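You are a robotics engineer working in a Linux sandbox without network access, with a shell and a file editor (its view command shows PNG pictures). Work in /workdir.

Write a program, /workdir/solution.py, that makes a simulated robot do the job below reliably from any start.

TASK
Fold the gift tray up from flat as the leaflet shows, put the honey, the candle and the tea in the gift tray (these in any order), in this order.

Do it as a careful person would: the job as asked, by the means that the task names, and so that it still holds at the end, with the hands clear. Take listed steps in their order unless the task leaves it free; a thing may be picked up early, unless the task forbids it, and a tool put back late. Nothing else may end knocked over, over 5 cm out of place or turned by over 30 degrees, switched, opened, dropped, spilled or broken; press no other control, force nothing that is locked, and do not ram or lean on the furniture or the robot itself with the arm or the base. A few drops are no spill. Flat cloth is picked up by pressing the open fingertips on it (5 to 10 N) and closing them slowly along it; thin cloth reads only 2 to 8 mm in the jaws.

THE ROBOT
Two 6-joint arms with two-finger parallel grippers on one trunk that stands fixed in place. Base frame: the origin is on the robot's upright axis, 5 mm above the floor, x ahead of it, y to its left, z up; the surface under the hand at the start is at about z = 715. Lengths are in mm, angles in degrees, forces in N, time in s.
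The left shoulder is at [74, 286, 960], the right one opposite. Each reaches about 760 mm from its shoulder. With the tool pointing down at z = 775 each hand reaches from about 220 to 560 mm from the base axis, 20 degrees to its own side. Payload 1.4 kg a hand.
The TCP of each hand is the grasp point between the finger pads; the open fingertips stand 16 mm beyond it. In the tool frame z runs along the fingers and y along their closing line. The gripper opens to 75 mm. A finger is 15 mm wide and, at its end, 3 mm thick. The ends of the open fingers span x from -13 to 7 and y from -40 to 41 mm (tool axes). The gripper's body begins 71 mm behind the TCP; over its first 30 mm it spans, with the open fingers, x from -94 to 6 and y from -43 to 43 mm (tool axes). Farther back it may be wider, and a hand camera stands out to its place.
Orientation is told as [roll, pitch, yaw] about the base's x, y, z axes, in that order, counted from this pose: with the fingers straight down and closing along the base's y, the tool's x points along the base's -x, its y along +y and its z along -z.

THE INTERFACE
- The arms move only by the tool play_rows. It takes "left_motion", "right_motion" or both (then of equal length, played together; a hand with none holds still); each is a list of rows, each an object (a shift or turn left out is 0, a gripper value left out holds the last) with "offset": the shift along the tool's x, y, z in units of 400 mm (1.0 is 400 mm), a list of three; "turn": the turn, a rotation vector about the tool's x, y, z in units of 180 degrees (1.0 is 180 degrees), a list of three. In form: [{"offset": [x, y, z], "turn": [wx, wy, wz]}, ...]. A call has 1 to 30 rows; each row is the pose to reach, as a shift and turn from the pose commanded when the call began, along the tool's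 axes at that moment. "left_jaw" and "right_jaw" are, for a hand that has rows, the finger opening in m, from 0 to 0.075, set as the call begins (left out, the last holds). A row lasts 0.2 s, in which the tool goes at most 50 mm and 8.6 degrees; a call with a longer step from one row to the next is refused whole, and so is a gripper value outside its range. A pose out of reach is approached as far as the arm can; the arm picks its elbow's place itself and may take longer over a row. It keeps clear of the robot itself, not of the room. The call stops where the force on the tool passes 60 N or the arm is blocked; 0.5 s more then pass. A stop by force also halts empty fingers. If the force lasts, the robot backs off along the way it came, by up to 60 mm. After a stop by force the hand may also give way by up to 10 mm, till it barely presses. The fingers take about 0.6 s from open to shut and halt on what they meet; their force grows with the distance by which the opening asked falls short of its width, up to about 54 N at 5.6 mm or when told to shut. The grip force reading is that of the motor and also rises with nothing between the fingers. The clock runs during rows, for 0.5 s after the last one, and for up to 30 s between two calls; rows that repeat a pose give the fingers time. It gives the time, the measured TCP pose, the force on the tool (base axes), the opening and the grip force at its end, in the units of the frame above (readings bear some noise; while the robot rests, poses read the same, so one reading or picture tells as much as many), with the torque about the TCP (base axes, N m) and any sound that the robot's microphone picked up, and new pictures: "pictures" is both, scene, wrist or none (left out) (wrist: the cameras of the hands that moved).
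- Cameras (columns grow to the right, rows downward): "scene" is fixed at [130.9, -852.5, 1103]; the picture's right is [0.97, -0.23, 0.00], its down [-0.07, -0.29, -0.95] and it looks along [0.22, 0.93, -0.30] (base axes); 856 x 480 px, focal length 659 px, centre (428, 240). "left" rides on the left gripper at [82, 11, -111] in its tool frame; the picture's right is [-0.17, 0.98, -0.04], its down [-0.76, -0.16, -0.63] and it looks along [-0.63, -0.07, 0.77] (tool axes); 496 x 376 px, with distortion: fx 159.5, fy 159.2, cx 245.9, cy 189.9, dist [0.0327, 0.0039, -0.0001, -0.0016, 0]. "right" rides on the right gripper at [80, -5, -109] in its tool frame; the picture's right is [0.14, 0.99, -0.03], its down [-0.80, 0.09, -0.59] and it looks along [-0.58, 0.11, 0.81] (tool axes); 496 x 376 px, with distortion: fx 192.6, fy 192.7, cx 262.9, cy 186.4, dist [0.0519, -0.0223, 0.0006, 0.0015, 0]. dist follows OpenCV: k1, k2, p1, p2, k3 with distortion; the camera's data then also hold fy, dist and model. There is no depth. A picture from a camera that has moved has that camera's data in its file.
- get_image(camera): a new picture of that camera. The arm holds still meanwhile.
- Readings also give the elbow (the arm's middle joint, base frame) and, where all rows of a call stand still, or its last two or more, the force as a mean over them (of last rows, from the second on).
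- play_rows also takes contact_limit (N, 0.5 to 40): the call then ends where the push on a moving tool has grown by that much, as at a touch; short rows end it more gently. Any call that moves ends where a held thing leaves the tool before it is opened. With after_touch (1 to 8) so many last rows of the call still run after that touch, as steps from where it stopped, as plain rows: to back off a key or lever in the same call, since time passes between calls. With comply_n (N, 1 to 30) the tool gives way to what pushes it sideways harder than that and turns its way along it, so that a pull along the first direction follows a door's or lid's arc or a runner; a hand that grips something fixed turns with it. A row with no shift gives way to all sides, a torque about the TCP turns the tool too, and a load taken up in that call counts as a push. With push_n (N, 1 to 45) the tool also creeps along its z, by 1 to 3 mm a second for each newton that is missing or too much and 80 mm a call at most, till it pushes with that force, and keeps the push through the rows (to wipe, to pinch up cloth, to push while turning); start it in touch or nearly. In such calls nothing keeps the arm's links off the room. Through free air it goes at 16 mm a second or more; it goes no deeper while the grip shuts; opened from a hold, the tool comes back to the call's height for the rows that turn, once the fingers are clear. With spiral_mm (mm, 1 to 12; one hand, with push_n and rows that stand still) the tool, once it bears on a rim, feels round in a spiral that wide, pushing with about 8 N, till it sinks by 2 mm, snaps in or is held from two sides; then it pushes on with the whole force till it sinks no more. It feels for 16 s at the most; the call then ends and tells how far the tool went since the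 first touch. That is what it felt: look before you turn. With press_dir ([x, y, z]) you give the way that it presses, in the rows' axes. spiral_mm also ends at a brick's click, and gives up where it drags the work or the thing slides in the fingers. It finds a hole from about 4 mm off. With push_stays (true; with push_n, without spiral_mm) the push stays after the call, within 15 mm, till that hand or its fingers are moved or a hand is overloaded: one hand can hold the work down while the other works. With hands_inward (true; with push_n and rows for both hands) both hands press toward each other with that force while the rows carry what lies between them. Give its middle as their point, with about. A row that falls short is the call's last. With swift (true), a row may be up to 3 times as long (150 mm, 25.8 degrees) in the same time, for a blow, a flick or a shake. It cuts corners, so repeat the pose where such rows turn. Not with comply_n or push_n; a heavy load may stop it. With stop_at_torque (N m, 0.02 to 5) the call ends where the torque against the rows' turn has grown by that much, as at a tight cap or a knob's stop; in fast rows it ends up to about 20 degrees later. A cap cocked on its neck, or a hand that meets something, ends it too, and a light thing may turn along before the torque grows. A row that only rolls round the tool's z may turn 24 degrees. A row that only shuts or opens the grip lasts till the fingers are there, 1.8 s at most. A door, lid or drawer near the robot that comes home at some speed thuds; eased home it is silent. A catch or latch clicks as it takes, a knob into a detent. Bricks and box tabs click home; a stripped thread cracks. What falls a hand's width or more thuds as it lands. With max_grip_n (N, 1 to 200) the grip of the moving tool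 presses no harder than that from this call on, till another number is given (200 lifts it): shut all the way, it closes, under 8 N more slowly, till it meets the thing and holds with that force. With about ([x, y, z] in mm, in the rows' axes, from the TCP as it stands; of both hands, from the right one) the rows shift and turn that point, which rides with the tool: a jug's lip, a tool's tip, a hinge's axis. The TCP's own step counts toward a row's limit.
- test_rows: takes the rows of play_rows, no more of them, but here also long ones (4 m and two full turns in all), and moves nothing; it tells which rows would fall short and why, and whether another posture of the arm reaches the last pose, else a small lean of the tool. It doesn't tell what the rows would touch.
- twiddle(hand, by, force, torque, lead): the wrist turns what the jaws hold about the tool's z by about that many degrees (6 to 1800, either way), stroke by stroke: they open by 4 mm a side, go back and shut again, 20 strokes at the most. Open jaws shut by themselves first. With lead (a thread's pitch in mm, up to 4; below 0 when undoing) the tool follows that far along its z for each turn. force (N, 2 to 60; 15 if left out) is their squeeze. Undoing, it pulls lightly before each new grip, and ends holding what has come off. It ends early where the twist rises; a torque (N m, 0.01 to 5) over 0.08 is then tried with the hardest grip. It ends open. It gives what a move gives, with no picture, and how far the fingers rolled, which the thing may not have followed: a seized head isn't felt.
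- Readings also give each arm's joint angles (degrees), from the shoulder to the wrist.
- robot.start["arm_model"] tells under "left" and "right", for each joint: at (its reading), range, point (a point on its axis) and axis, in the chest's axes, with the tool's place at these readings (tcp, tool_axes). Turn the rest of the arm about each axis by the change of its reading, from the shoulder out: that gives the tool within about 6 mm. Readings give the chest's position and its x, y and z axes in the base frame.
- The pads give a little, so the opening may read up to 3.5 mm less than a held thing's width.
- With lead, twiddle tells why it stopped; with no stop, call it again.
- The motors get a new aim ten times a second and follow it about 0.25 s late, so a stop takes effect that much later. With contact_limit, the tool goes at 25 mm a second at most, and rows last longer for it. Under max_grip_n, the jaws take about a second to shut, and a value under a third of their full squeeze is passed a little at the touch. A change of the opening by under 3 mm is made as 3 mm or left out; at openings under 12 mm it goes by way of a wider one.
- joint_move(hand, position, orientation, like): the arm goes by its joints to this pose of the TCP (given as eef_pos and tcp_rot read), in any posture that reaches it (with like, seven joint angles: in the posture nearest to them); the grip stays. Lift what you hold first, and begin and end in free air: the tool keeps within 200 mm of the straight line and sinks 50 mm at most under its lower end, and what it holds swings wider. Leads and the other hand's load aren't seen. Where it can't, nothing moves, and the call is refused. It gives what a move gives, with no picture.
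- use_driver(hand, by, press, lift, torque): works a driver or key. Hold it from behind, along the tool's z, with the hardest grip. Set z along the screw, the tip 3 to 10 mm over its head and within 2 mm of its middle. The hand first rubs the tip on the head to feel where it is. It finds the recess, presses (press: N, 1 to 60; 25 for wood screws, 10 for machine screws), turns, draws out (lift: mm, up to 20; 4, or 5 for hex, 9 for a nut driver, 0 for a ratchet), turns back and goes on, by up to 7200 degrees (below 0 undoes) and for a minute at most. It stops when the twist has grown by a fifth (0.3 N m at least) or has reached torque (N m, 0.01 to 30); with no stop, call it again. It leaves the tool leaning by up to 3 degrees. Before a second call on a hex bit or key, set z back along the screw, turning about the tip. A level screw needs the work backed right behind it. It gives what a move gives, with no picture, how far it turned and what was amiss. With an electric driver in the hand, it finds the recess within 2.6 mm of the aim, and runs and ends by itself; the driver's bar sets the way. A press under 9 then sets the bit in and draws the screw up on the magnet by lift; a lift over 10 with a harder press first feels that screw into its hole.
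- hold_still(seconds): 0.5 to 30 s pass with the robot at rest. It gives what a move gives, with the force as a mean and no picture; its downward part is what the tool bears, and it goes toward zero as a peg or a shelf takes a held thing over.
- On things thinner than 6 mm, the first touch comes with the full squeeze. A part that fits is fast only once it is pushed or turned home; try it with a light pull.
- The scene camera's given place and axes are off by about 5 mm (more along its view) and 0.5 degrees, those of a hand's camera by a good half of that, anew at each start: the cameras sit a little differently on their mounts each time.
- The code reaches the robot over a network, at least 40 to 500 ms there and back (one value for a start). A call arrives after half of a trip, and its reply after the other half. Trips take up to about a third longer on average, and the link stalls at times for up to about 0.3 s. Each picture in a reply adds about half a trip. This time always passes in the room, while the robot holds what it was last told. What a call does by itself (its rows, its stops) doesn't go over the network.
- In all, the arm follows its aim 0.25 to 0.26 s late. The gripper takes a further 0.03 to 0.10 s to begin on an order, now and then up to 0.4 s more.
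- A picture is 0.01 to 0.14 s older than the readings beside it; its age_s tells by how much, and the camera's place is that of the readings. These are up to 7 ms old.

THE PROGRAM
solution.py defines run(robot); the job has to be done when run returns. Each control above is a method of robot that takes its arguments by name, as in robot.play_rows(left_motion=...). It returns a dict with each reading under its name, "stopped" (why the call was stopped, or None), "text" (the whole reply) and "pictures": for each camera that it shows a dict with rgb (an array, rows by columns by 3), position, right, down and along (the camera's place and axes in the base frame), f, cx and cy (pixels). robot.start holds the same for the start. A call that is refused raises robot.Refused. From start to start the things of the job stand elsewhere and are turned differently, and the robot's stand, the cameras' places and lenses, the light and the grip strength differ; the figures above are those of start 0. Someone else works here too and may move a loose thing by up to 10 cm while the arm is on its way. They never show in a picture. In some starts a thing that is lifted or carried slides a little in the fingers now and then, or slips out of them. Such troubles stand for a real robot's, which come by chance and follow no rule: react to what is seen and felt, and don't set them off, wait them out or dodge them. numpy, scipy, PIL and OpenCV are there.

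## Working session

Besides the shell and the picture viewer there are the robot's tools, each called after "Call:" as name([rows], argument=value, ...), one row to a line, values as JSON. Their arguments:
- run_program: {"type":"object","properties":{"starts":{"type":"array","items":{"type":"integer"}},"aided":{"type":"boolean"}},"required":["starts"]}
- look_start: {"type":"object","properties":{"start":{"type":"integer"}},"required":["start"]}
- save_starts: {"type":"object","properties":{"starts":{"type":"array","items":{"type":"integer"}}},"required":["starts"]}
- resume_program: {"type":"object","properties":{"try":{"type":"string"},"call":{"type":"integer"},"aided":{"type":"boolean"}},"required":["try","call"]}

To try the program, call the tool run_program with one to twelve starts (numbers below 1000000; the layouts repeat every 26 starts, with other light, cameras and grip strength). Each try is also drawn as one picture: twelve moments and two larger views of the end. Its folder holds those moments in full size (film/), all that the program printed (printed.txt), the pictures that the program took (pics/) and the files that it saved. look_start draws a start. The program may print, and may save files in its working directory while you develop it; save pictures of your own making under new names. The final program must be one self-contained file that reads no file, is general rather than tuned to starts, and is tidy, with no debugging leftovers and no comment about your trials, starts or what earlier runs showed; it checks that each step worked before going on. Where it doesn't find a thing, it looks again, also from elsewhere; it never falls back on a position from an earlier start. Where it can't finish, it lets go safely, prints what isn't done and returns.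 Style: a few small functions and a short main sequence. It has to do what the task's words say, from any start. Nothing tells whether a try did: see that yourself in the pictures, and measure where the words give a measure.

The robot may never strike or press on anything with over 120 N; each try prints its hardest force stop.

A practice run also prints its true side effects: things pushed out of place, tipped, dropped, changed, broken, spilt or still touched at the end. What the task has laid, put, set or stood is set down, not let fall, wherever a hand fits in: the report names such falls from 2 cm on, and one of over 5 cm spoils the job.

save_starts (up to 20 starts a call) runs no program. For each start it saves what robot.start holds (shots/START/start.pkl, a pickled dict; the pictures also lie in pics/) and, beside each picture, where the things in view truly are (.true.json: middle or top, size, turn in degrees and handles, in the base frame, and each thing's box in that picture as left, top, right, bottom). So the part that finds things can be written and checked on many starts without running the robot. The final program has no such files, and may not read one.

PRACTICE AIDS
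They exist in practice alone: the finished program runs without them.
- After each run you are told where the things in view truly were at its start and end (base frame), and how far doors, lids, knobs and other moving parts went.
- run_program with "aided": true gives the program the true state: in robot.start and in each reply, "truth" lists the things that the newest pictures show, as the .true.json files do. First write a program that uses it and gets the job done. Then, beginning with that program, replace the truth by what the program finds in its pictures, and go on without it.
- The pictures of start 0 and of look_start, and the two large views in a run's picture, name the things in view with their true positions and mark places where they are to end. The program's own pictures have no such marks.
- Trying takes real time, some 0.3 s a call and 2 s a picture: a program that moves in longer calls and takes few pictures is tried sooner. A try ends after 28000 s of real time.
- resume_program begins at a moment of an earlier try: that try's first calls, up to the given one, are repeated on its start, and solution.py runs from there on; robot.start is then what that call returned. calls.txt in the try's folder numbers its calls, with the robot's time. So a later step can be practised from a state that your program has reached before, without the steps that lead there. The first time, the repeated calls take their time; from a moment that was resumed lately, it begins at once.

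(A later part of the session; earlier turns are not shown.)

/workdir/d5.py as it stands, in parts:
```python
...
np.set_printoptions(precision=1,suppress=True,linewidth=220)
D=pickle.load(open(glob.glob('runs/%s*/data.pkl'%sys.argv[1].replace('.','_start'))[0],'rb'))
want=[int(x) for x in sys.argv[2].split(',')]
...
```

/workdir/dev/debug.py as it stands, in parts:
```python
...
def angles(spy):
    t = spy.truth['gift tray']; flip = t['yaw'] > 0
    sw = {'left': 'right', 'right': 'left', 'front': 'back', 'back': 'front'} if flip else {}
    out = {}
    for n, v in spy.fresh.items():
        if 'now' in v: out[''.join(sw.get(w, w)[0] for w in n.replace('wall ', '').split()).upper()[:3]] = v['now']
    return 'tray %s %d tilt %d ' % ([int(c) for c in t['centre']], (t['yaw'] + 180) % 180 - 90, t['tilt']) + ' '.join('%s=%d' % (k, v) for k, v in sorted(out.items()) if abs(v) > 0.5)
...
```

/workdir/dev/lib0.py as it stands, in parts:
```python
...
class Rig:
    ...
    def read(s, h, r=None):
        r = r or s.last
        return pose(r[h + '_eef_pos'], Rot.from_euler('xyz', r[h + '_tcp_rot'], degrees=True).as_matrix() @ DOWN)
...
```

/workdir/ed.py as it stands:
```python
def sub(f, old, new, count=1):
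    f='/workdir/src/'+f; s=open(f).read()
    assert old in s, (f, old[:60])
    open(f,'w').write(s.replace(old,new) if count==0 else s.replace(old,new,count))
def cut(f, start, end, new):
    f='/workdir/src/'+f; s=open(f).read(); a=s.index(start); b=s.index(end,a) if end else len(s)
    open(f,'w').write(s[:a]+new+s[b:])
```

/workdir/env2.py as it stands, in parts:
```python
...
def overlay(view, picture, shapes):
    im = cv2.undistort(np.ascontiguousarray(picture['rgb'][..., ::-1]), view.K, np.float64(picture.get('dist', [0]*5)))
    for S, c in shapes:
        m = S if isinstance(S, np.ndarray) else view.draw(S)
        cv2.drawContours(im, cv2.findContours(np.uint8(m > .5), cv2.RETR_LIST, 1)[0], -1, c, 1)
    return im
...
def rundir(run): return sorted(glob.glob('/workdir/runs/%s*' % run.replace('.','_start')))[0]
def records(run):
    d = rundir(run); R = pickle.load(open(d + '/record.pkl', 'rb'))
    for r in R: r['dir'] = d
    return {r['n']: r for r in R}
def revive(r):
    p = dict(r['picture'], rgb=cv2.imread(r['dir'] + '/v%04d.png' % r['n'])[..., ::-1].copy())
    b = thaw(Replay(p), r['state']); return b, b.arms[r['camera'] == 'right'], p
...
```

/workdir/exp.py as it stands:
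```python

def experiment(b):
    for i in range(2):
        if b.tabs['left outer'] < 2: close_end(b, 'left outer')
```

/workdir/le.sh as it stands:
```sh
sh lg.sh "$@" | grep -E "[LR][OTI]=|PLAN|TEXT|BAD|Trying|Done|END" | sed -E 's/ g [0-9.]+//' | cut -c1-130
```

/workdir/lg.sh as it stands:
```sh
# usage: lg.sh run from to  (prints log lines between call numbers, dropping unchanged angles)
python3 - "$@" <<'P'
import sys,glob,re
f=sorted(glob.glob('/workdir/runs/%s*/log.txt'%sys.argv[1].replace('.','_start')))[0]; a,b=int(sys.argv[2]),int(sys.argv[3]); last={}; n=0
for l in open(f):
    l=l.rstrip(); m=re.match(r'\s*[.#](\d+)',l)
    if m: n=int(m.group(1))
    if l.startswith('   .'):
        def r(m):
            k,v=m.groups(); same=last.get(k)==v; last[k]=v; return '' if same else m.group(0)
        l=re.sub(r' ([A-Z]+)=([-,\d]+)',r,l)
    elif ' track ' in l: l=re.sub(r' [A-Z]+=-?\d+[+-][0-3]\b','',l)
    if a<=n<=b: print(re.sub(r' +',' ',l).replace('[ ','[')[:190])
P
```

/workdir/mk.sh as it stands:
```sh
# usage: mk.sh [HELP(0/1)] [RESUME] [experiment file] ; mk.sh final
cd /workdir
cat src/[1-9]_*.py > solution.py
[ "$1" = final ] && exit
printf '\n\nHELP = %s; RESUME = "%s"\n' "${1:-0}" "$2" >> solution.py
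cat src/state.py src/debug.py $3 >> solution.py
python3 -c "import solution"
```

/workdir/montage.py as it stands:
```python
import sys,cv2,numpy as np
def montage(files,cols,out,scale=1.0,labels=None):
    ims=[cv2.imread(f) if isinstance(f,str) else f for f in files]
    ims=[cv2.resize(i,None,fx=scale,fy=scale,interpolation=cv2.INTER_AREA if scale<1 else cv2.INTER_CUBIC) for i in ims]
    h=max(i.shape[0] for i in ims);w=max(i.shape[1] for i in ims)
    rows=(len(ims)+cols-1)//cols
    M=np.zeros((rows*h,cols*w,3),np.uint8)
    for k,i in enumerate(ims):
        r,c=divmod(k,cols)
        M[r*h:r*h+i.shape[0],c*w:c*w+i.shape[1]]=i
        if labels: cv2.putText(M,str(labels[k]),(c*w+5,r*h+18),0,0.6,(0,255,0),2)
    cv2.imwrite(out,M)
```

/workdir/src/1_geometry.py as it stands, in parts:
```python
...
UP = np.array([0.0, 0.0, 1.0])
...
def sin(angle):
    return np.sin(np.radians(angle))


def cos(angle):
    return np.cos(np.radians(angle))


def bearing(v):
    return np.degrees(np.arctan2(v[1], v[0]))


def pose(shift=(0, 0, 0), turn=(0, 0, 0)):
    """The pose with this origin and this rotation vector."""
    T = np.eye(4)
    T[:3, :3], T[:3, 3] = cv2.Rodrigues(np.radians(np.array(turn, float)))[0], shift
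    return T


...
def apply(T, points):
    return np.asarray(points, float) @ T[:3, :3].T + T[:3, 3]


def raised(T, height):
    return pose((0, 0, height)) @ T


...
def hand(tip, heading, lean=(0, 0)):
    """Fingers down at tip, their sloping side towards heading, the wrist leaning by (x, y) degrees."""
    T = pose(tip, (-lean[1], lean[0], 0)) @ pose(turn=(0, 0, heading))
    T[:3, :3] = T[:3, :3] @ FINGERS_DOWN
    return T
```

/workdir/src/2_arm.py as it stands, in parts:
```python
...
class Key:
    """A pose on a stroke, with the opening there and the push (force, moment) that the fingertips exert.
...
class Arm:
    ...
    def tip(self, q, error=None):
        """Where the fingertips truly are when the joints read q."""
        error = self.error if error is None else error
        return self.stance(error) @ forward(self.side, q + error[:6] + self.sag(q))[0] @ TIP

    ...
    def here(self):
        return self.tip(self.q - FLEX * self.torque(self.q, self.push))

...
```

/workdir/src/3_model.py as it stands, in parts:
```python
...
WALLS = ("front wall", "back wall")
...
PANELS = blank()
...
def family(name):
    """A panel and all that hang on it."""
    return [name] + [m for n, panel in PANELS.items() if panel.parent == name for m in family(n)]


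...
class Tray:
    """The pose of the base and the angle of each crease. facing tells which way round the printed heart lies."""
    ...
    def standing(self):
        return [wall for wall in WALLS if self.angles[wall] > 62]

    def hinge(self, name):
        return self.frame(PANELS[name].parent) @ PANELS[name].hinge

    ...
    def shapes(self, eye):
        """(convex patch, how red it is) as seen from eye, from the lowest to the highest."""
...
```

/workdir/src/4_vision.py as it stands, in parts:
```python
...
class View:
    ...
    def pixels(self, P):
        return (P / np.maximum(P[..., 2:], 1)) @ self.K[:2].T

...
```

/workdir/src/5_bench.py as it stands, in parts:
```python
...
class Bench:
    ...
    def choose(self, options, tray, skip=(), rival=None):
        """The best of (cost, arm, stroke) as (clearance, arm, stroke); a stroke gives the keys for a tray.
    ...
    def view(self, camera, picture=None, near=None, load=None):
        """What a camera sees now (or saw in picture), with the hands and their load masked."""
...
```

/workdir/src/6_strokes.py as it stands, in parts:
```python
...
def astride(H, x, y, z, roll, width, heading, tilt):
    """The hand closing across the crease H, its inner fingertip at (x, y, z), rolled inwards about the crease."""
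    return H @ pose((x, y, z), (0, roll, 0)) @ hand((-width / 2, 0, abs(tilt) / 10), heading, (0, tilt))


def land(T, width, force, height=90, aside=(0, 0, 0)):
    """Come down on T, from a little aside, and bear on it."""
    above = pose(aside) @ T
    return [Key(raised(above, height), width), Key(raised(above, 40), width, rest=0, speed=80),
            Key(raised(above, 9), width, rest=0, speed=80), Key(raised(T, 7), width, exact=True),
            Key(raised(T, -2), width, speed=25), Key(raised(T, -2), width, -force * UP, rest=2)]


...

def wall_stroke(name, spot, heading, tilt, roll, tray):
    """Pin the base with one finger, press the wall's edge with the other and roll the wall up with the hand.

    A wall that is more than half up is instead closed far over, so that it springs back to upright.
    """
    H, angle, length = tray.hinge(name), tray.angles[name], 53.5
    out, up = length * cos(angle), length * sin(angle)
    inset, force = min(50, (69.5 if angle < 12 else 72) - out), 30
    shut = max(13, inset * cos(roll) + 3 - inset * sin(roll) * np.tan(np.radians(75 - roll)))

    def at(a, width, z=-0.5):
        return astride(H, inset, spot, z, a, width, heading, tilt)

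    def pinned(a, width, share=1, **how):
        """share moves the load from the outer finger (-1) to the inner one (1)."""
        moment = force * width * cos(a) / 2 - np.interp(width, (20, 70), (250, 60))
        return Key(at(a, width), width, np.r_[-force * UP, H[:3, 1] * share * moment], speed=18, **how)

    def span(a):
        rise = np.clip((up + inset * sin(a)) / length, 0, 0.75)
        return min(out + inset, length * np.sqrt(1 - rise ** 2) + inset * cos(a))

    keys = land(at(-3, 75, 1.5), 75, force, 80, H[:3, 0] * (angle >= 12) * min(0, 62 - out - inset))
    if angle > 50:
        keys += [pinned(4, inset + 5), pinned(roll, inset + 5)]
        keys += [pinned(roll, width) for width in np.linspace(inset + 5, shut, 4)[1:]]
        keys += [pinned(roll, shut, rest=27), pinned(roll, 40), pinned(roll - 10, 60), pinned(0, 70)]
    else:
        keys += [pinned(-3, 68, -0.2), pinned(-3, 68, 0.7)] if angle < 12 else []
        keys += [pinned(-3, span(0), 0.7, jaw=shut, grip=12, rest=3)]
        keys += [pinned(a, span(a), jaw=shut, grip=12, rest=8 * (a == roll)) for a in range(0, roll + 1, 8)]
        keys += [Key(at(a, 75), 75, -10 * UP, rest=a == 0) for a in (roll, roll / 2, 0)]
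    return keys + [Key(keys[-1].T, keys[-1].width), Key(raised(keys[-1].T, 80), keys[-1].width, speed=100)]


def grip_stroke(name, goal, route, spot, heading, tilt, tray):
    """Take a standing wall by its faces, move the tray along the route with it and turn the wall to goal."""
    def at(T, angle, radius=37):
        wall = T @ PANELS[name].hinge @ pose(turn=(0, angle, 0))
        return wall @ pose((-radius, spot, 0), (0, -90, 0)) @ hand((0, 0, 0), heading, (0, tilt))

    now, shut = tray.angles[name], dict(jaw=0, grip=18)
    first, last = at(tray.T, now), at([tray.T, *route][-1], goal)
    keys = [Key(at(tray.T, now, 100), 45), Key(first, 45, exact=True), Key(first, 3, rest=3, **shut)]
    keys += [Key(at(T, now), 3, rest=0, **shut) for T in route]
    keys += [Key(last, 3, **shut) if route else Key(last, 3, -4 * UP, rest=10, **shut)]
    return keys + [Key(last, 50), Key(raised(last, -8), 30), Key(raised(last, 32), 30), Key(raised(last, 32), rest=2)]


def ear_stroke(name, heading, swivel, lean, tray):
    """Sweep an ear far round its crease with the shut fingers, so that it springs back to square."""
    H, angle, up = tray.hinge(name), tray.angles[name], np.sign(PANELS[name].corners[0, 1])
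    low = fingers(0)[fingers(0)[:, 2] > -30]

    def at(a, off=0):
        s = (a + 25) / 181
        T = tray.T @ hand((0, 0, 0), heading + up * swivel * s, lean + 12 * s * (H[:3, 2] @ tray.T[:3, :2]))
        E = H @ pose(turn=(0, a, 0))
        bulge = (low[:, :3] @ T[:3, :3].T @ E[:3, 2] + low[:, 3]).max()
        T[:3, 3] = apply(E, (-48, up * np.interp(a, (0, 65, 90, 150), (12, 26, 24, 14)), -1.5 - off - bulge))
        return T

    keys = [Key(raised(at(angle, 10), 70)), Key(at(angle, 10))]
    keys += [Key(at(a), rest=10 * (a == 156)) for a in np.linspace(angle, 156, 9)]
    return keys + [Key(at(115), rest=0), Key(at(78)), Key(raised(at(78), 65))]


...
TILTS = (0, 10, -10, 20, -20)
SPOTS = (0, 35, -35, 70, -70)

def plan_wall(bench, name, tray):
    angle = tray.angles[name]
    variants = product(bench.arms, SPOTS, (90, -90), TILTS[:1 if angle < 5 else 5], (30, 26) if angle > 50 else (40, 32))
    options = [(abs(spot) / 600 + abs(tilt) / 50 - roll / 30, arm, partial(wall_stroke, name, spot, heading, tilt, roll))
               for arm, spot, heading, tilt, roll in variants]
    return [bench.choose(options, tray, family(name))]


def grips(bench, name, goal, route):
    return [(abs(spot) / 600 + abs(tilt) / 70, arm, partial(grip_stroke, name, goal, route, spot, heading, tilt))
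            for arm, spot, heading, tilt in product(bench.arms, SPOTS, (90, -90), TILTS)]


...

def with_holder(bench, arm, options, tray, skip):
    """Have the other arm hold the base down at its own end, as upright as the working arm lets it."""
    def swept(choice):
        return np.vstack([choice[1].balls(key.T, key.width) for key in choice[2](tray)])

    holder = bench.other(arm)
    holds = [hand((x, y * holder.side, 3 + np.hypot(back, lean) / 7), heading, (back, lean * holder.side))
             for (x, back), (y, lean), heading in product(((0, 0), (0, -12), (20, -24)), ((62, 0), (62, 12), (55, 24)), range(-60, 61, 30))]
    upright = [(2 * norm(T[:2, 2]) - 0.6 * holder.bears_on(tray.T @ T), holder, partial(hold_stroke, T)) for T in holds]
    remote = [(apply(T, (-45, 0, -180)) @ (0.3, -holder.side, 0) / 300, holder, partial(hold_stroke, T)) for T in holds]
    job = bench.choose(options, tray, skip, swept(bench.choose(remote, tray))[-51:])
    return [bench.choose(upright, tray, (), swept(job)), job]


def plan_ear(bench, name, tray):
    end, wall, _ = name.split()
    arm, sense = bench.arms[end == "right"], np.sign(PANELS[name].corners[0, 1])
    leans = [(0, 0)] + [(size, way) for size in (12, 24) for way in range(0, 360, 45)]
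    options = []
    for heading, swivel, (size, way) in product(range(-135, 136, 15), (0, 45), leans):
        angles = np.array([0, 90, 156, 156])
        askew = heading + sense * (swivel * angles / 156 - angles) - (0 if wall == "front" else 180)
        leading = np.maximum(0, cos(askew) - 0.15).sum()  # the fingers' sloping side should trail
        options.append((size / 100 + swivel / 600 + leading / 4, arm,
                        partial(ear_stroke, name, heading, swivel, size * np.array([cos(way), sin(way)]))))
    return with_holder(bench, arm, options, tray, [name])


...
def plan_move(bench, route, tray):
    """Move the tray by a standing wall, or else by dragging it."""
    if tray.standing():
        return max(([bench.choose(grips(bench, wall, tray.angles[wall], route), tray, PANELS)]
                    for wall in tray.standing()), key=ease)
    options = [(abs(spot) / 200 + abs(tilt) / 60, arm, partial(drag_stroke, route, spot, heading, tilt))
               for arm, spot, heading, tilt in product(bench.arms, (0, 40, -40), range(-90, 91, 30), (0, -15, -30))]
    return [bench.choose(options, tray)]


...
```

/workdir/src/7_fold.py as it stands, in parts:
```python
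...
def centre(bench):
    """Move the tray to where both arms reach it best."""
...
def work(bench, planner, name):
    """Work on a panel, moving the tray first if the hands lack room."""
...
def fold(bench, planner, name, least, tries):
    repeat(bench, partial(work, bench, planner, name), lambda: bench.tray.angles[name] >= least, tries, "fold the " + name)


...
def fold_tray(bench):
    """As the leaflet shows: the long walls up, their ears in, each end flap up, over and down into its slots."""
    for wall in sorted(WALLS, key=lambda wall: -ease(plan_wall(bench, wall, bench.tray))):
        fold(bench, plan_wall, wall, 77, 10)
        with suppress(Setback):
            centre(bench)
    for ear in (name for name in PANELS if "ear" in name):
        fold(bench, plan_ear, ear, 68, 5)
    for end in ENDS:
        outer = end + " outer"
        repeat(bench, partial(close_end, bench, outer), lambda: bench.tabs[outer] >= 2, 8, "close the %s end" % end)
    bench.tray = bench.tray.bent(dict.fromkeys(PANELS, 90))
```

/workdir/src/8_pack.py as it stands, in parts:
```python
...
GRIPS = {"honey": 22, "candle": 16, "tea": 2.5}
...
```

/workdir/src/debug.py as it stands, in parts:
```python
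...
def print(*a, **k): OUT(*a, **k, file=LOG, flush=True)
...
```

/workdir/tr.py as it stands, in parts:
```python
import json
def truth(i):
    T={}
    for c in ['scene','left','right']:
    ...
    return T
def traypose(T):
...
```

```bash
cd /workdir && python3 - <<'P'
from ed import *
cut('6_strokes.py','def wall_stroke','def grip_stroke','''def wall_stroke(name, spot, heading, tilt, roll, tray):
    """Pin the base with one finger, press the wall's edge with the other and roll the wall up with the hand."""
    H, angle, length = tray.hinge(name), tray.angles[name], 53.5
    out, up = length * cos(angle), length * sin(angle)
    inset, force = min(50, (69.5 if angle < 12 else 72) - out), 30
    shut = dict(jaw=max(13, inset * cos(roll) + 3 - inset * sin(roll) * np.tan(np.radians(75 - roll))), grip=12)

    def at(a, width, z=-0.5):
        return astride(H, inset, spot, z, a, width, heading, tilt)

    def pinned(a, width, share=1, **how):
        """share moves the load from the outer finger (-1) to the inner one (1)."""
        moment = force * width * cos(a) / 2 - np.interp(width, (20, 70), (250, 60))
        return Key(at(a, width), width, np.r_[-force * UP, H[:3, 1] * share * moment], speed=18, **how)

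    def span(a):
        rise = np.clip((up + inset * sin(a)) / length, 0, 0.75)
        return min(out + inset, length * np.sqrt(1 - rise ** 2) + inset * cos(a))

    keys = land(at(-3, 75, 1.5), 75, force, 80, H[:3, 0] * (angle >= 12) * min(0, 62 - out - inset))
    keys += [pinned(-3, 68, -0.2), pinned(-3, 68, 0.7)] if angle < 12 else []
    keys += [pinned(-3, span(0), 0.7, rest=3, **shut)]
    keys += [pinned(a, span(a), rest=8 * (a == roll), **shut) for a in range(0, roll + 1, 8)]
    keys += [Key(at(a, 75), 75, -10 * UP, rest=a == 0) for a in (roll, roll / 2, 0)]
    return keys + [Key(keys[-1].T, 75), Key(raised(keys[-1].T, 80), 75, speed=100)]


def crease_stroke(name, spot, heading, tilt, roll, tray):
    """Press a wall far over with one finger, till the other meets the base, so that it springs back to upright."""
    H, width = tray.hinge(name), 20 / sin(roll)

    def at(a, lean=roll, radius=44):
        x, _, z = apply(pose(turn=(0, a, 0)), (-radius, 0, -1.5)) + apply(pose(turn=(0, lean, 0)), (width, 0, 0))
        return astride(H, x, spot, z, lean, width, heading, tilt)

    first, last = at(tray.angles[name] - 22, 5, 48), at(62, 5, 48)
    keys = [Key(raised(first, 55), width), Key(first, width)] + [Key(at(a), width, rest=0) for a in (90, 110)]
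    keys += [Key(at(130), width, exact=True), Key(at(140), width, -15 * UP), Key(at(150), width, -32 * UP, rest=20, speed=18)]
    keys += [Key(at(145), width, -8 * UP)] + [Key(at(a), width, rest=0) for a in (130, 110, 90)]
    return keys + [Key(last, width), Key(raised(last, 50), width)]


''')
cut('6_strokes.py','def plan_wall','def grips','''def plan_wall(bench, name, tray):
    variants = product(bench.arms, SPOTS, (90, -90), TILTS[:1 if tray.angles[name] < 5 else 5], (40, 32))
    options = [(abs(spot) / 600 + abs(tilt) / 50 - roll / 30, arm, partial(wall_stroke, name, spot, heading, tilt, roll))
               for arm, spot, heading, tilt, roll in variants]
    return [bench.choose(options, tray, family(name))]


''')
cut('6_strokes.py','def grips','def with_holder','')
sub('6_strokes.py','def plan_ear','''def plan_crease(bench, name, tray):
    def plan(arm):
        own = arm.side * PANELS[name].hinge[1, 1]
        options = [(abs(spot - 70) / 300 + abs(tilt) / 50 - roll / 60, arm, partial(crease_stroke, name, own * spot, heading, tilt, roll))
                   for spot, heading, tilt, roll in product((70, 50, 85), (90, -90), TILTS, (26, 22))]
        return with_holder(bench, arm, options, tray, family(name))

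    return max(map(plan, bench.arms), key=ease)


def plan_ear''')
sub('6_strokes.py','''        return max(([bench.choose(grips(bench, wall, tray.angles[wall], route), tray, PANELS)]
                    for wall in tray.standing()), key=ease)
''','''        options = [(abs(spot) / 600 + abs(tilt) / 70, arm, partial(grip_stroke, wall, route, spot, heading, tilt))
                   for wall, arm, spot, heading, tilt in product(tray.standing(), bench.arms, SPOTS, (90, -90), TILTS)]
        return [bench.choose(options, tray, PANELS)]
''')
cut('6_strokes.py','def grip_stroke','def ear_stroke','''def grip_stroke(name, route, spot, heading, tilt, tray):
    """Take a standing wall by its faces and move the tray along the route with it."""
    def at(T, angle, radius=37):
        wall = T @ PANELS[name].hinge @ pose(turn=(0, angle, 0))
        return wall @ pose((-radius, spot, 0), (0, -90, 0)) @ hand((0, 0, 0), heading, (0, tilt))

    angle, shut = min(90, tray.angles[name] + 5), dict(jaw=0, grip=18)
    first, last = at(tray.T, angle), at(route[-1], angle)
    keys = [Key(at(tray.T, angle, 100), 45), Key(first, 45, exact=True), Key(first, 3, rest=3, **shut)]
    keys += [Key(at(T, angle), 3, rest=0, **shut) for T in route] + [Key(last, 3, **shut)]
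    return keys + [Key(last, 50), Key(raised(last, -8), 30), Key(raised(last, 32), 30), Key(raised(last, 32), rest=2)]


''')
sub('7_fold.py','''        fold(bench, plan_wall, wall, 77, 10)
        with suppress(Setback):
            centre(bench)
''','''        fold(bench, plan_wall, wall, 55, 10)
        with suppress(Setback):
            centre(bench)
    for wall in WALLS:
        fold(bench, plan_crease, wall, 83, 5)
''')
sub('3_model.py','self.angles[wall] > 62','self.angles[wall] > 52')
open('exp.py','w').write('''
def experiment(b):
    for wall in WALLS: work(b, plan_crease, wall)
''')
P
cat env2.py; cat c9.py | head -50
```

```text
import glob, json, pickle, sys, time, os
for f in sorted(glob.glob('/workdir/src/[1-8]_*.py')): exec(compile(open(f).read(), f, 'exec'))
np.set_printoptions(precision=1, suppress=True, linewidth=220)
from montage import montage
def rot(a,d): return np.eye(3)['xyz'.index(a)]*d
exec(open('tr.py').read())
def shot(i): return pickle.load(open(f'shots/{i}/start.pkl','rb'))
class Fake:
    def __init__(s, start): s.start = start
def overlay(view, picture, shapes):
    im = cv2.undistort(np.ascontiguousarray(picture['rgb'][..., ::-1]), view.K, np.float64(picture.get('dist', [0]*5)))
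    for S, c in shapes:
        m = S if isinstance(S, np.ndarray) else view.draw(S)
        cv2.drawContours(im, cv2.findContours(np.uint8(m > .5), cv2.RETR_LIST, 1)[0], -1, c, 1)
    return im
def colours(v): return np.uint8(np.clip(np.dstack([v.bright, v.green + v.yellow + .3*v.bright, v.red + v.yellow + .3*v.bright]), 0, 1) * 255 * (1 - .6 * v.hidden[..., None]) + 30 * v.hidden[..., None])
exec(open('/workdir/src/state.py').read())
class Replay:
    def __init__(s, picture): s.picture = picture; s.Refused = Setback
    def get_image(s, camera): return {'pictures': {camera: s.picture}}
def rundir(run): return sorted(glob.glob('/workdir/runs/%s*' % run.replace('.','_start')))[0]
def records(run):
    d = rundir(run); R = pickle.load(open(d + '/record.pkl', 'rb'))
    for r in R: r['dir'] = d
    return {r['n']: r for r in R}
def revive(r):
    p = dict(r['picture'], rgb=cv2.imread(r['dir'] + '/v%04d.png' % r['n'])[..., ::-1].copy())
    b = thaw(Replay(p), r['state']); return b, b.arms[r['camera'] == 'right'], p
def drawn(b, v, p, extra=()):
    return overlay(v, p, [(v.hidden, (255, 0, 0)), (b.tray.shapes(v.T[:3, 3]), (0, 255, 0))] + [([(t.corners(), 1)], (0, 255, 255)) for t in b.things.values()] + list(extra))
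exec(open('env2.py').read())
out=pickle.load(open('starts.pkl','rb'))
Bench.recover=lambda s:None
def item(t,n):
    h=np.array(t['size'])/2; T=pose(t['centre'],(0,0,t['yaw']))
    return Solid(T,h) if n=='tea' else Solid(T,(0,0,h[2]),h[0])
def P(T): return '(%d,%d,%d)'%(T[0,3],T[1,3],bearing(T[:3,0]))
def perform(b,plan,name=None):
    if name is None:
        s=plan[0][2]; goal=s.args[2 if s.func is grip_stroke else 0][-1]; print(s.func.__name__[0]+'>'+P(goal),'%.1f'%ease(plan) if ease(plan)<.9 else '',end=' '); b.tray=b.tray.moved(goal); return
    e=ease(plan); s=plan[-1][2]; f=s.func; a=b.tray.angles
    if e<0.4: print(''.join(w[0] for w in name.split())+f.__name__[0]+':%.1f'%e,end=' ')
    if f is wall_stroke: a[name]={0:24,24:40,40:70,70:89}[a[name]]; a.update(dict.fromkeys(family(name)[1:],-25*(a[name]>80)))
    if f is ear_stroke: a[name]=83; a[PANELS[name].parent]-=2
    if f is grip_stroke: a[name]=90
    if f is nudge_stroke: a[family(name)[1]]=30
    if f is end_stroke: a.update(dict.fromkeys(family(name),90))
for i in eval(sys.argv[1]):
    t0=time.time(); b=Bench(Fake(shot(i))); b.robot.Refused=Setback; T=truth(i); b.tray=Tray(traypose(T)); b.things={n:item(T[n],n) for n in GRIPS}; b.things['leaflet']=out[i][2]
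    ahead = level(b.things["leaflet"].T)[:3, 0]; on_table = np.vstack([b.tray.rim()] + [thing.corners() for thing in b.things.values()]); b.brink = np.r_[ahead, -(on_table @ ahead).min()]
    print(i,P(b.tray.T),end=' '); fold_tray(b)
    for _ in GRIPS:
        name = max((name for name in GRIPS if not in_tray(b, name)), key=lambda name: plan_pick(b, name)[0])
        c,arm,s=plan_pick(b,name); held=s(b.tray)[-1]; b.things.pop(name); c2,_,s2=plan_put(b,arm,held); b.things[name]=held.load.moved(s2(b.tray)[3].T@held.load.T)
        min(c,c2)<.5 and print('|',name[0],arm.name[0],'%.1f/%.1f'%(c,c2),s.args[3],end=' ')
    print('%ds'%(time.time()-t0),flush=True)
```

```bash
cd /workdir && python3 - <<'P'
s=open('c9.py').read()
s=s.replace("s.args[2 if s.func is grip_stroke else 0]","s.args[1 if s.func is grip_stroke else 0]")
s=s.replace("a[name]={0:24,24:40,40:70,70:89}[a[name]]; a.update(dict.fromkeys(family(name)[1:],-25*(a[name]>80)))","a[name]={0:24,24:40,40:72}[a[name]]")
s=s.replace("    if f is grip_stroke: a[name]=90\n","    if f is crease_stroke: a[name]=89; a.update(dict.fromkeys(family(name)[1:],-25))\n")
s=s.replace("for _ in GRIPS:","for _ in GRIPS if len(sys.argv)>2 else ():")
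open('c9.py','w').write(s)
P
(OMP_NUM_THREADS=1 python3 c9.py 'range(26)' > c9.out 2>&1 &) ; sh mk.sh 1 051_start1/s192 exp.py; sleep 100; cat c9.out
```

```text
0 (276,-35,5) g>(381,-15,0)  g>(366,-55,-6)  g>(336,-55,0)  loe:0.3 loe:0.3 loe:0.3 loe:0.3 loe:0.3 loe:0.3 loe:0.3 Traceback (most recent call last):
  File "/workdir/c9.py", line 21, in <module>
    print(i,P(b.tray.T),end=' '); fold_tray(b)
                                  ~~~~~~~~~^^^
  File "/workdir/src/7_fold.py", line 111, in fold_tray
    repeat(bench, partial(close_end, bench, outer), lambda: bench.tabs[outer] >= 2, 8, "close the %s end" % end)
    ~~~~~~^^^^^^^^^^^^^^^^^^^^^^^^^^^^^^^^^^^^^^^^^^^^^^^^^^^^^^^^^^^^^^^^^^^^^^^^^^^^^^^^^^^^^^^^^^^^^^^^^^^^^^
  File "/workdir/src/7_fold.py", line 78, in repeat
    raise GivenUp(what)
GivenUp: close the left end
```

```bash
cd /workdir && sed -i 's/if f is end_stroke: a.update(dict.fromkeys(family(name),90))/if f is end_stroke: a.update(dict.fromkeys(family(name),90)); b.arms[0].clicks+=2/' c9.py && (OMP_NUM_THREADS=1 python3 c9.py 'range(26)' > c9.out 2>&1 &) ; sleep 45; cat c9.out
```

```text
(no output)
```

Call:
resume_program(try="051_start1", call=192, aided=true)

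```text
start 1: the program ran to its end; ended at 552 s after 54 calls; force stops 0; side effects: gift is still touched; picture: runs/053_start1/film.png
truly, at the start (base frame, mm): gift tray middle [331.0, 6.0, 728.0], turned -126.0 degrees; honey middle [536.0, 274.0, 757.0], turned 123.0 degrees; gift tray inside top [334.0, 3.0, 729.0], turned -126.0 degrees; candle middle [203.0, -351.0, 762.0], turned 82.0 degrees; tea middle [441.0, -353.0, 762.0], turned 138.0 degrees; gift tray right back ear middle [328.0, -153.0, 728.0], turned to 0.0 degrees (shut 90.0, open 0.0); gift tray front wall middle [256.0, 61.0, 728.0], turned to 0.0 degrees (shut 90.0, open 0.0); gift tray right front ear middle [180.0, -44.0, 728.0], turned to 0.0 degrees (shut 90.0, open 0.0); gift tray right outer wall middle [254.0, -99.0, 728.0], turned to 0.0 degrees (shut 90.0, open 0.0); gift tray left front ear middle [333.0, 164.0, 728.0], turned to 0.0 degrees (shut 90.0, open 0.0); gift tray left outer wall middle [408.0, 110.0, 728.0], turned to 0.0 degrees (shut 90.0, open 0.0); gift tray back wall middle [406.0, -50.0, 728.0], turned to 0.0 degrees (shut 90.0, open 0.0); gift tray right wall top middle [236.0, -123.0, 728.0], turned to 0.0 degrees (shut 90.0, open 0.0); gift tray right inner wall middle [219.0, -147.0, 728.0], turned to 0.0 degrees (shut 90.0, open 0.0); gift tray left wall top middle [425.0, 134.0, 728.0], turned to 0.0 degrees (shut 90.0, open 0.0); gift tray left back ear middle [481.0, 56.0, 728.0], turned to 0.0 degrees (shut 90.0, open 0.0)
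truly, at the end (base frame, mm): gift tray middle [370.0, -7.0, 728.0], turned -91.0 degrees; honey middle [536.0, 274.0, 757.0], turned 123.0 degrees; gift tray inside top [374.0, -7.0, 729.0], turned -91.0 degrees; candle middle [203.0, -351.0, 762.0], turned 82.0 degrees; tea middle [441.0, -353.0, 762.0], turned 138.0 degrees; gift tray right outer wall middle [367.0, -137.0, 728.0], turned to 0.0 degrees (shut 90.0, open 0.0); gift tray right wall top middle [367.0, -167.0, 728.0], turned to -0.0 degrees (shut 90.0, open 0.0); gift tray right back ear middle [444.0, -138.0, 751.0], turned to -1.1 degrees (shut 90.0, open 0.0); gift tray right front ear middle [297.0, -135.0, 753.0], turned to -0.3 degrees (shut 90.0, open 0.0); gift tray back wall middle [446.0, -8.0, 752.0], turned to 68.7 degrees (shut 90.0, open 0.0); gift tray front wall middle [300.0, -6.0, 754.0], turned to 82.1 degrees (shut 90.0, open 0.0); gift tray right inner wall middle [366.0, -196.0, 728.0], turned to -0.0 degrees (shut 90.0, open 0.0); gift tray left back ear middle [448.0, 121.0, 751.0], turned to -1.1 degrees (shut 90.0, open 0.0); gift tray left outer wall middle [372.0, 123.0, 728.0], turned to 0.1 degrees (shut 90.0, open 0.0); gift tray left front ear middle [302.0, 124.0, 753.0], turned to -0.3 degrees (shut 90.0, open 0.0); gift tray left wall top middle [373.0, 153.0, 728.0], turned to -0.0 degrees (shut 90.0, open 0.0)
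truly, parts that move: gift tray right back ear turns from 90 (shut) to 0 (open) degrees: 0 at the start, -3.2 to 0.1 on the way, -1.1 at the end; gift tray front wall turns from 90 (shut) to 0 (open) degrees: 0 at the start, 0 to 134.2 on the way, 82.1 at the end; gift tray right front ear turns from 90 (shut) to 0 (open) degrees: 0 at the start, -0.3 to 0.2 on the way, -0.3 at the end; gift tray right outer wall turns from 90 (shut) to 0 (open) degrees: 0 at the start, 0 to 0.3 on the way, 0 at the end; gift tray left front ear turns from 90 (shut) to 0 (open) degrees: 0 at the start, -0.3 to 0.2 on the way, -0.3 at the end; gift tray left outer wall turns from 90 (shut) to 0 (open) degrees: 0 at the start, 0 to 0.6 on the way, 0.1 at the end; gift tray back wall turns from 90 (shut) to 0 (open) degrees: 0 at the start, 0 to 135.8 on the way, 68.7 at the end; gift tray right wall top turns from 90 (shut) to 0 (open) degrees: 0 at the start, 0 to 0 on the way, -0 at the end
END calls 246 time 550.8 cpu 3
```

```bash
cd /workdir; cat c9.out; sh lg.sh 053 192 400 | sed -E 's/ g [0-9.]+//' | grep -E "W=|PLAN|TEXT|rror|Setback" | cut -c1-150
```

```text
0 (276,-35,5) g>(381,-15,0)  g>(366,-55,-6)  g>(336,-55,0)  loe:0.3 g>(381,-15,0)  g>(366,65,-12)  58s
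1 (331,6,-36) g>(376,6,0)  7s
2 (343,-14,-1) g>(388,-14,-1)  g>(358,26,-1)  12s
3 (402,82,0) g>(372,42,-6)  g>(357,2,-6)  70s
4 (386,106,-13) g>(386,66,-1)  g>(386,26,-1)  g>(356,66,-13)  36s
5 (424,81,-8) g>(394,41,-2)  7s
6 (446,70,0) g>(416,50,0)  g>(401,30,0)  g>(401,70,0)  g>(431,150,23)  roe:0.2 61s
7 (457,69,5) g>(412,89,5)  g>(457,9,-18)  52s
8 (349,48,15) g>(364,68,3)  g>(379,68,15)  ron:0.3 g>(304,128,-2)  roe:0.2 87s
#192 t434 PLAN 0.8 r hold_stroke [] + 1.0 l crease_stroke ['front wall', np.float64(85.0), -90, 20, 26]
 .193 l [-90 343 197] err [-2 1 -1] F [2 0 0] w 0.0 (370,-9,-2) FW=78 BW=77 LBE=-1 RBE=-1
 .208 l [-28 86 31] err [-10 1 3] F [-5 -1 3] w 45.9 (370,-9,-2) FW=114
 .209 l [-24 86 29] err [-6 1 1] F [-6 0 3] w 45.9 (370,-9,-2) FW=117
 .210 l [-22 86 30] err [-4 1 2] F [1 -3 2] w 45.9 (370,-9,-2) FW=118
 .212 l [-18 88 17] err [-6 3 -6] F [-6 0 16] w 45.4 (371,-9,-2) FW=133
 .213 l [-17 88 15] err [-9 3 -2] F [-4 -1 35] w 44.8 (371,-9,-2) FW=134
 .214 l [-19 88 17] err [-9 3 -3] F [-2 0 7] w 45.9 (371,-9,-2) FW=132
 .215 l [-62 86 41] err [6 1 -2] F [2 -2 -1] w 45.6 (371,-8,-2) FW=82
#218 track (371,-8,-2) d[5. 2.1 -1. ] 2.0 tilt0 FW=82-4 BW=77+4
#218 t490 PLAN 1.0 r hold_stroke [] + 1.0 l crease_stroke ['back wall', np.float64(-85.0), 90, -10, 26]
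 .243 l [68 85 40] err [0 0 -2] F [-3 1 0] w 45.1 (370,-7,-1) BW=65
 .244 l [66 86 90] err [-1 1 -3] F [-1 0 -2] w 45.1 (370,-7,-1) BW=68
```

```bash
cd /workdir && sh lg.sh 053 203 246 | sed -E 's/ g [0-9.]+//' | grep -v " r \[" | cut -c1-130
```

```text
 .204 l [-73 88 94] err [-1 3 -2] F [1 -1 1] w 45.6 (370,-9,-2)
#205 track (370,-9,-2) d[1. -0.4 -0.4] 1.8 tilt0
 .206 l [-72 87 95] err [-1 2 -1] F [-3 2 0] w 45.6 (370,-9,-2)
 .207 l [-75 88 38] err [-4 3 -3] F [0 1 1] w 45.6 (370,-9,-2)
 .208 l [-28 86 31] err [-10 1 3] F [-5 -1 3] w 45.9 (370,-9,-2) FW=114
 .209 l [-24 86 29] err [-6 1 1] F [-6 0 3] w 45.9 (370,-9,-2) FW=117
 .210 l [-22 86 30] err [-4 1 2] F [1 -3 2] w 45.9 (370,-9,-2) FW=118
 .211 l [-22 86 29] err [-4 1 1] F [2 -3 1] w 45.9 (371,-9,-2)
 .212 l [-18 88 17] err [-6 3 -6] F [-6 0 16] w 45.4 (371,-9,-2) FW=133
 .213 l [-17 88 15] err [-9 3 -2] F [-4 -1 35] w 44.8 (371,-9,-2) FW=134
 .214 l [-19 88 17] err [-9 3 -3] F [-2 0 7] w 45.9 (371,-9,-2) FW=132
 .215 l [-62 86 41] err [6 1 -2] F [2 -2 -1] w 45.6 (371,-8,-2) FW=82
 .216 l [-56 84 93] err [11 -1 0] F [1 0 -2] w 45.6 (371,-8,-2)
 .217 l [-65 34 132] err [3 -2 2] F [1 -1 -1] w 0.0 (371,-8,-2)
#218 track (371,-8,-2) d[5. 2.1 -1. ] 2.0 tilt0 FW=82-4 BW=77+4
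#218 t490 STEP back wall
#218 t490 PLAN 1.0 r hold_stroke [] + 1.0 l crease_stroke ['back wall', np.float64(-85.0), 90, -10, 26]
 .219 l [-92 340 198] err [0 0 -1] F [0 0 -1] w 0.0 (371,-8,-2)
#223 track (371,-8,-2) d[3. 1.4 -1.3] 1.9 tilt0
 .232 l [70 85 92] err [-1 0 -3] F [-3 2 0] w 45.1 (371,-8,-2)
#233 track (371,-8,-2) d[0.2 0.1 -0.7] 1.4 tilt0
 .234 l [70 85 91] err [-1 0 -3] F [4 -2 0] w 45.1 (371,-8,-2)
 .235 l [68 86 37] err [-4 1 -3] F [0 0 2] w 45.1 (371,-8,-2)
 .236 l [19 88 29] err [1 3 2] F [2 0 -1] w 45.1 (370,-7,-1)
 .237 l [18 84 28] err [0 -1 1] F [-1 2 1] w 45.1 (370,-7,-1)
 .238 l [19 86 27] err [0 1 0] F [-3 2 1] w 45.1 (370,-7,-1)
 .239 l [18 84 27] err [-1 -1 0] F [-2 2 1] w 45.1 (370,-7,-1)
 .240 l [0 88 13] err [-13 3 -9] F [2 -1 16] w 44.5 (370,-7,-1)
 .241 l [-1 89 10] err [-10 4 -6] F [2 -2 38] w 43.7 (370,-7,-1)
 .242 l [3 89 13] err [-7 4 -6] F [-1 -1 7] w 45.1 (370,-7,-1)
 .243 l [68 85 40] err [0 0 -2] F [-3 1 0] w 45.1 (370,-7,-1) BW=65
 .244 l [66 86 90] err [-1 1 -3] F [-1 0 -2] w 45.1 (370,-7,-1) BW=68
 .245 l [14 17 127] err [0 1 -3] F [0 1 -2] w 0.0 (370,-7,-1)
#246 track (370,-7,-1) d[1.7 2. 0.5] 1.9 tilt0
END calls 246 time 550.8 cpu 3
```

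```bash
cd /workdir && cat > d6.py <<'P'
exec(open('env2.py').read())
ims=[]
for a in sys.argv[1:]:
    run,ns=a.split(':'); R=records(run)
    for n in ns.split(','):
        b,arm,p=revive(R[int(n)]); v=b.view(arm.name)
        im=overlay(v,p,[(b.tray.shapes(v.T[:3,3]),(0,255,0))]); im=cv2.resize(im,None,fx=4,fy=4,interpolation=cv2.INTER_CUBIC)
        T=arm.tip(arm.q); w=arm.width
        P_=[(x,s*(w/2+d),z) for s in (1,-1) for x,d,z in ((6,0,0),(6,3,0),(6,0,-20),(6,0,-40))]
        uv=v.pixels(apply(inv(v.T)@T,P_))
        for u in uv: cv2.circle(im,tuple(np.int32(u*4+1.5)),3,(0,255,255),-1)
        uv0=v.pixels(apply(inv(arm.mount),P_))
        for u in uv0: cv2.circle(im,tuple(np.int32(u*4+1.5)),3,(255,255,0),-1)
        c=np.int32(uv[[0,4]].mean(0)*4); ims.append(im[c[1]-220:c[1]+260,c[0]-280:c[0]+280]); print(n,arm.name,arm.error)
cv2.imwrite('m1.png',np.vstack([np.hstack(ims[i:i+2]) for i in range(0,len(ims),2)]))
P
python3 d6.py 053:205,233,218,223
```

```text
205 left [-2.3 -0.8  0.2  1.  -0.7 -2.5  0.4 -1.8 -1.3  0.2 -0.9  0.3  0.5  2.   0.7  0.3 -0.  -0. ]
233 left [-2.3 -0.8  0.2  1.  -0.7 -2.5  0.4 -1.8 -1.3  0.2 -0.9  0.3  0.5  2.   0.7  0.3 -0.  -0. ]
218 left [-2.3 -0.8  0.2  1.  -0.7 -2.5  0.4 -1.8 -1.3  0.2 -0.9  0.3  0.5  2.   0.7  0.3 -0.  -0. ]
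223 right [ 1.5  0.3 -0.5 -3.8 -0.1  1.8 -0.4  1.8  1.3  0.2 -1.1  0.2 -0.3  5.2  1.3 -0.  -0.2 -0.1]
```

View /workdir/m1.png

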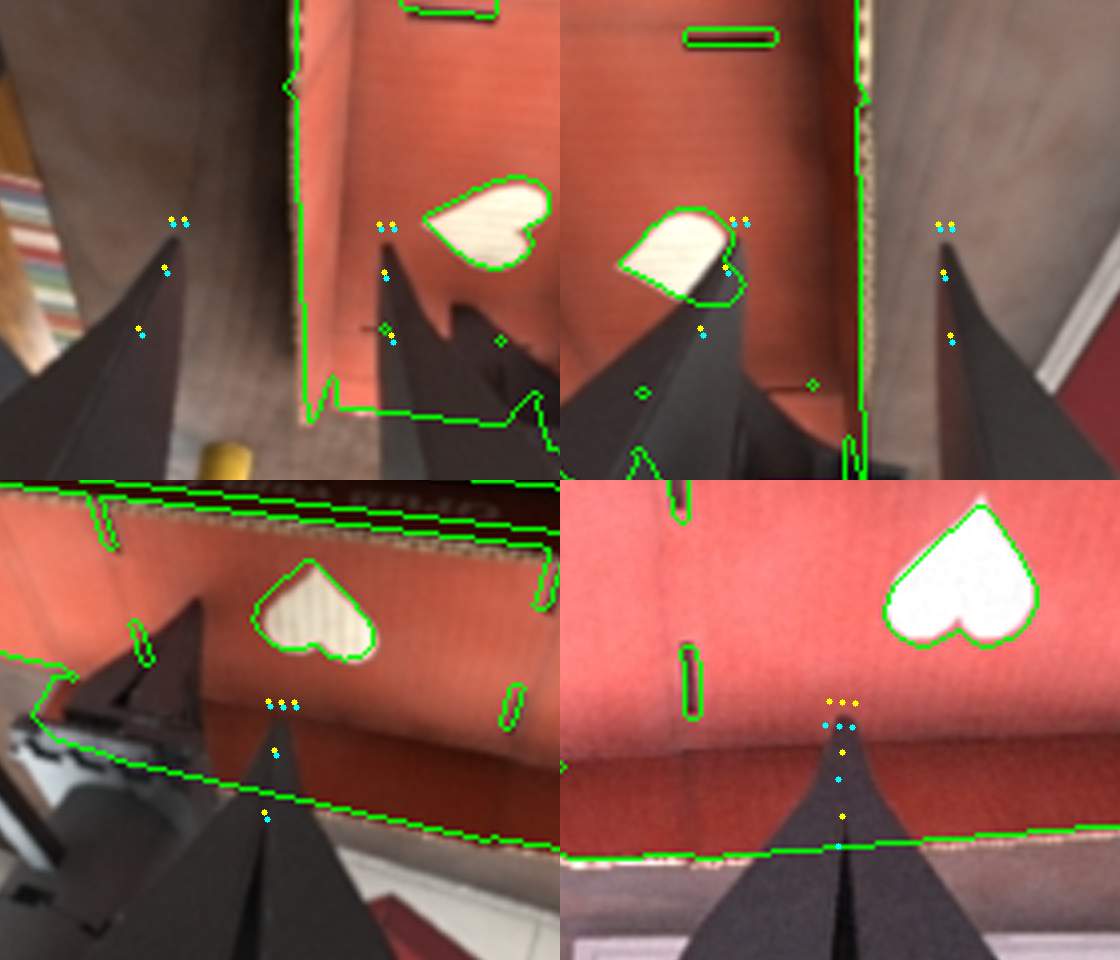

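```bash
cd /workdir && cat > d7.py <<'P'
exec(open('env2.py').read())
run,name,a,z=sys.argv[1],sys.argv[2].replace('_',' '),int(sys.argv[3]),int(sys.argv[4])
R=records(run); b,_,_=revive(R[max(R)]); D=pickle.load(open(rundir(run)+'/data.pkl','rb'))
for d in D:
    if a<=d['n']<=z:
        arm=b.arms[d['side']<0]; arm.q,arm.push=d['q'],d['push']; H=Tray(d['tray']).hinge(name); T=inv(H)@arm.here(); w=d['w']
        tips=apply(T,[(0,w/2,0),(0,-w/2,0)]); tips=tips[np.argsort(tips[:,0])]; y=T[:3,1]*np.sign(T[0,1])
        print(d['n'],'out',tips[0,::2],'in',tips[1,::2],'roll %.0f'%-bearing(y[::2]),'q',d['q'].round(),'q-motor',d['q']-d['motor'],'cmd-q',d['cmd']-d['q'],'M %.2f'%(np.array(d['M'])@H[:3,1]))
P
python3 d7.py 053 front_wall 210 214; python3 d7.py 053 back_wall 238 243; cat c9.out | tail -n +10
```

```text
210 out [23.6 38.6] in [64.5 17.6] roll 27 q [ 29.  52.  82.  61.  60. -60.] q-motor [-0.   0.1 -0.1  1.2 -0.5 -0.2] cmd-q [-0.7 -0.9  0.1 -2.7  2.1 -1.1] M 0.09
211 out [23.7 37.7] in [64.5 16.7] roll 27 q [ 29.  52.  82.  61.  60. -60.] q-motor [-0.1  0.2 -0.1  1.1 -0.4 -0.1] cmd-q [-0.6 -1.1  0.1 -2.6  2.1 -0. ] M 0.12
212 out [27.9 25.7] in [68.2  4.8] roll 27 q [ 29.  55.  80.  61.  61. -61.] q-motor [ 0.1  1.1 -0.   0.7  0.3 -0.1] cmd-q [-0.8  4.2  0.9 -8.5  5.9 -2.8] M -0.22
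213 out [29.9 24.2] in [69.2  2.8] roll 29 q [ 29.  58.  78.  63.  62. -61.] q-motor [ 0.4  1.3 -1.2  2.6  0.2  0.2] cmd-q [ -1.1   8.3   3.  -18.9  11.1  -5.1] M -0.41
214 out [27.1 26. ] in [67.7  4.6] roll 28 q [ 29.  55.  80.  61.  61. -61.] q-motor [ 0.2  0.5  0.5  1.   0.2 -0. ] cmd-q [-0.5  0.3 -0.7 -5.1  2.6 -0.9] M -0.14
238 out [27.5 35.4] in [68.  15.7] roll 26 q [ 44.  29. 126.  -3.  99. -51.] q-motor [-0.2 -0.   0.1 -0.  -0.   0.1] cmd-q [-0.1  1.  -0.8  0.7 -0.5  0.7] M 0.05
239 out [28.6 35.2] in [69.2 15.6] roll 26 q [ 44.  30. 126.  -3.  99. -51.] q-motor [ 0.1  0.  -0.1  0.1 -0.1  0.3] cmd-q [ 0.2  1.  -0.7  0.6 -0.5  0.4] M 0.08
240 out [45.9 20. ] in [86.6  2.1] roll 24 q [ 45.  31. 128.  -3.  98. -50.] q-motor [ 0.6  0.6  0.7  1.  -0.7  0.4] cmd-q [-0.2  4.5  2.6  6.5 -4.7  2. ] M -0.27
241 out [47.8 17.1] in [87.9 -0.2] roll 23 q [ 45.  32. 129.  -3.  98. -49.] q-motor [ 0.1  0.3 -0.4  2.7 -0.9 -0. ] cmd-q [  0.3   9.3   6.4  12.7 -10.1   4.4] M -0.50
242 out [42.9 20.4] in [84.1  2.2] roll 24 q [ 45.  31. 128.  -3.  98. -50.] q-motor [-0.1  0.4 -0.   1.7 -0.9  0.2] cmd-q [-0.3  0.8  0.4  2.5 -1.1  0.2] M -0.19
243 out [-23.8  40.7] in [21.1 36.4] roll 5 q [ 34.  43.  90.  36.  84. -56.] q-motor [ 0.1 -0.   0.7 -1.1  0.3  0.4] cmd-q [-0.5  1.6 -1.6  1.9 -1.  -0.9] M 0.05
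9 (353,17,-8) g>(383,17,-2)  g>(353,57,-2)  77s
```

```bash
cd /workdir && ls runs/053_start1/film; sed -n '230,247p' runs/053_start1/calls.txt | cut -c1-100; tail -16 runs/053_start1/calls.txt | cut -c1-80 | head -3
```

```text
00_274s.png
01_288s.png
02_306s.png
03_344s.png
04_365s.png
05_384s.png
06_406s.png
07_429s.png
08_453s.png
09_505s.png
10_533s.png
11_552s.png
230 514.8 s play_rows
231 516.1 s play_rows
232 520.2 s play_rows
233 520.6 s get_image
234 522.4 s play_rows
235 524.5 s play_rows
236 527.5 s play_rows
237 528.9 s play_rows
238 530.2 s play_rows
239 531.5 s play_rows
240 533.3 s play_rows
241 538.8 s play_rows
242 540.5 s play_rows
243 543.9 s play_rows
244 546.0 s play_rows
245 550.8 s play_rows
246 551.2 s get_image
231 516.1 s play_rows
232 520.2 s play_rows
233 520.6 s get_image
```

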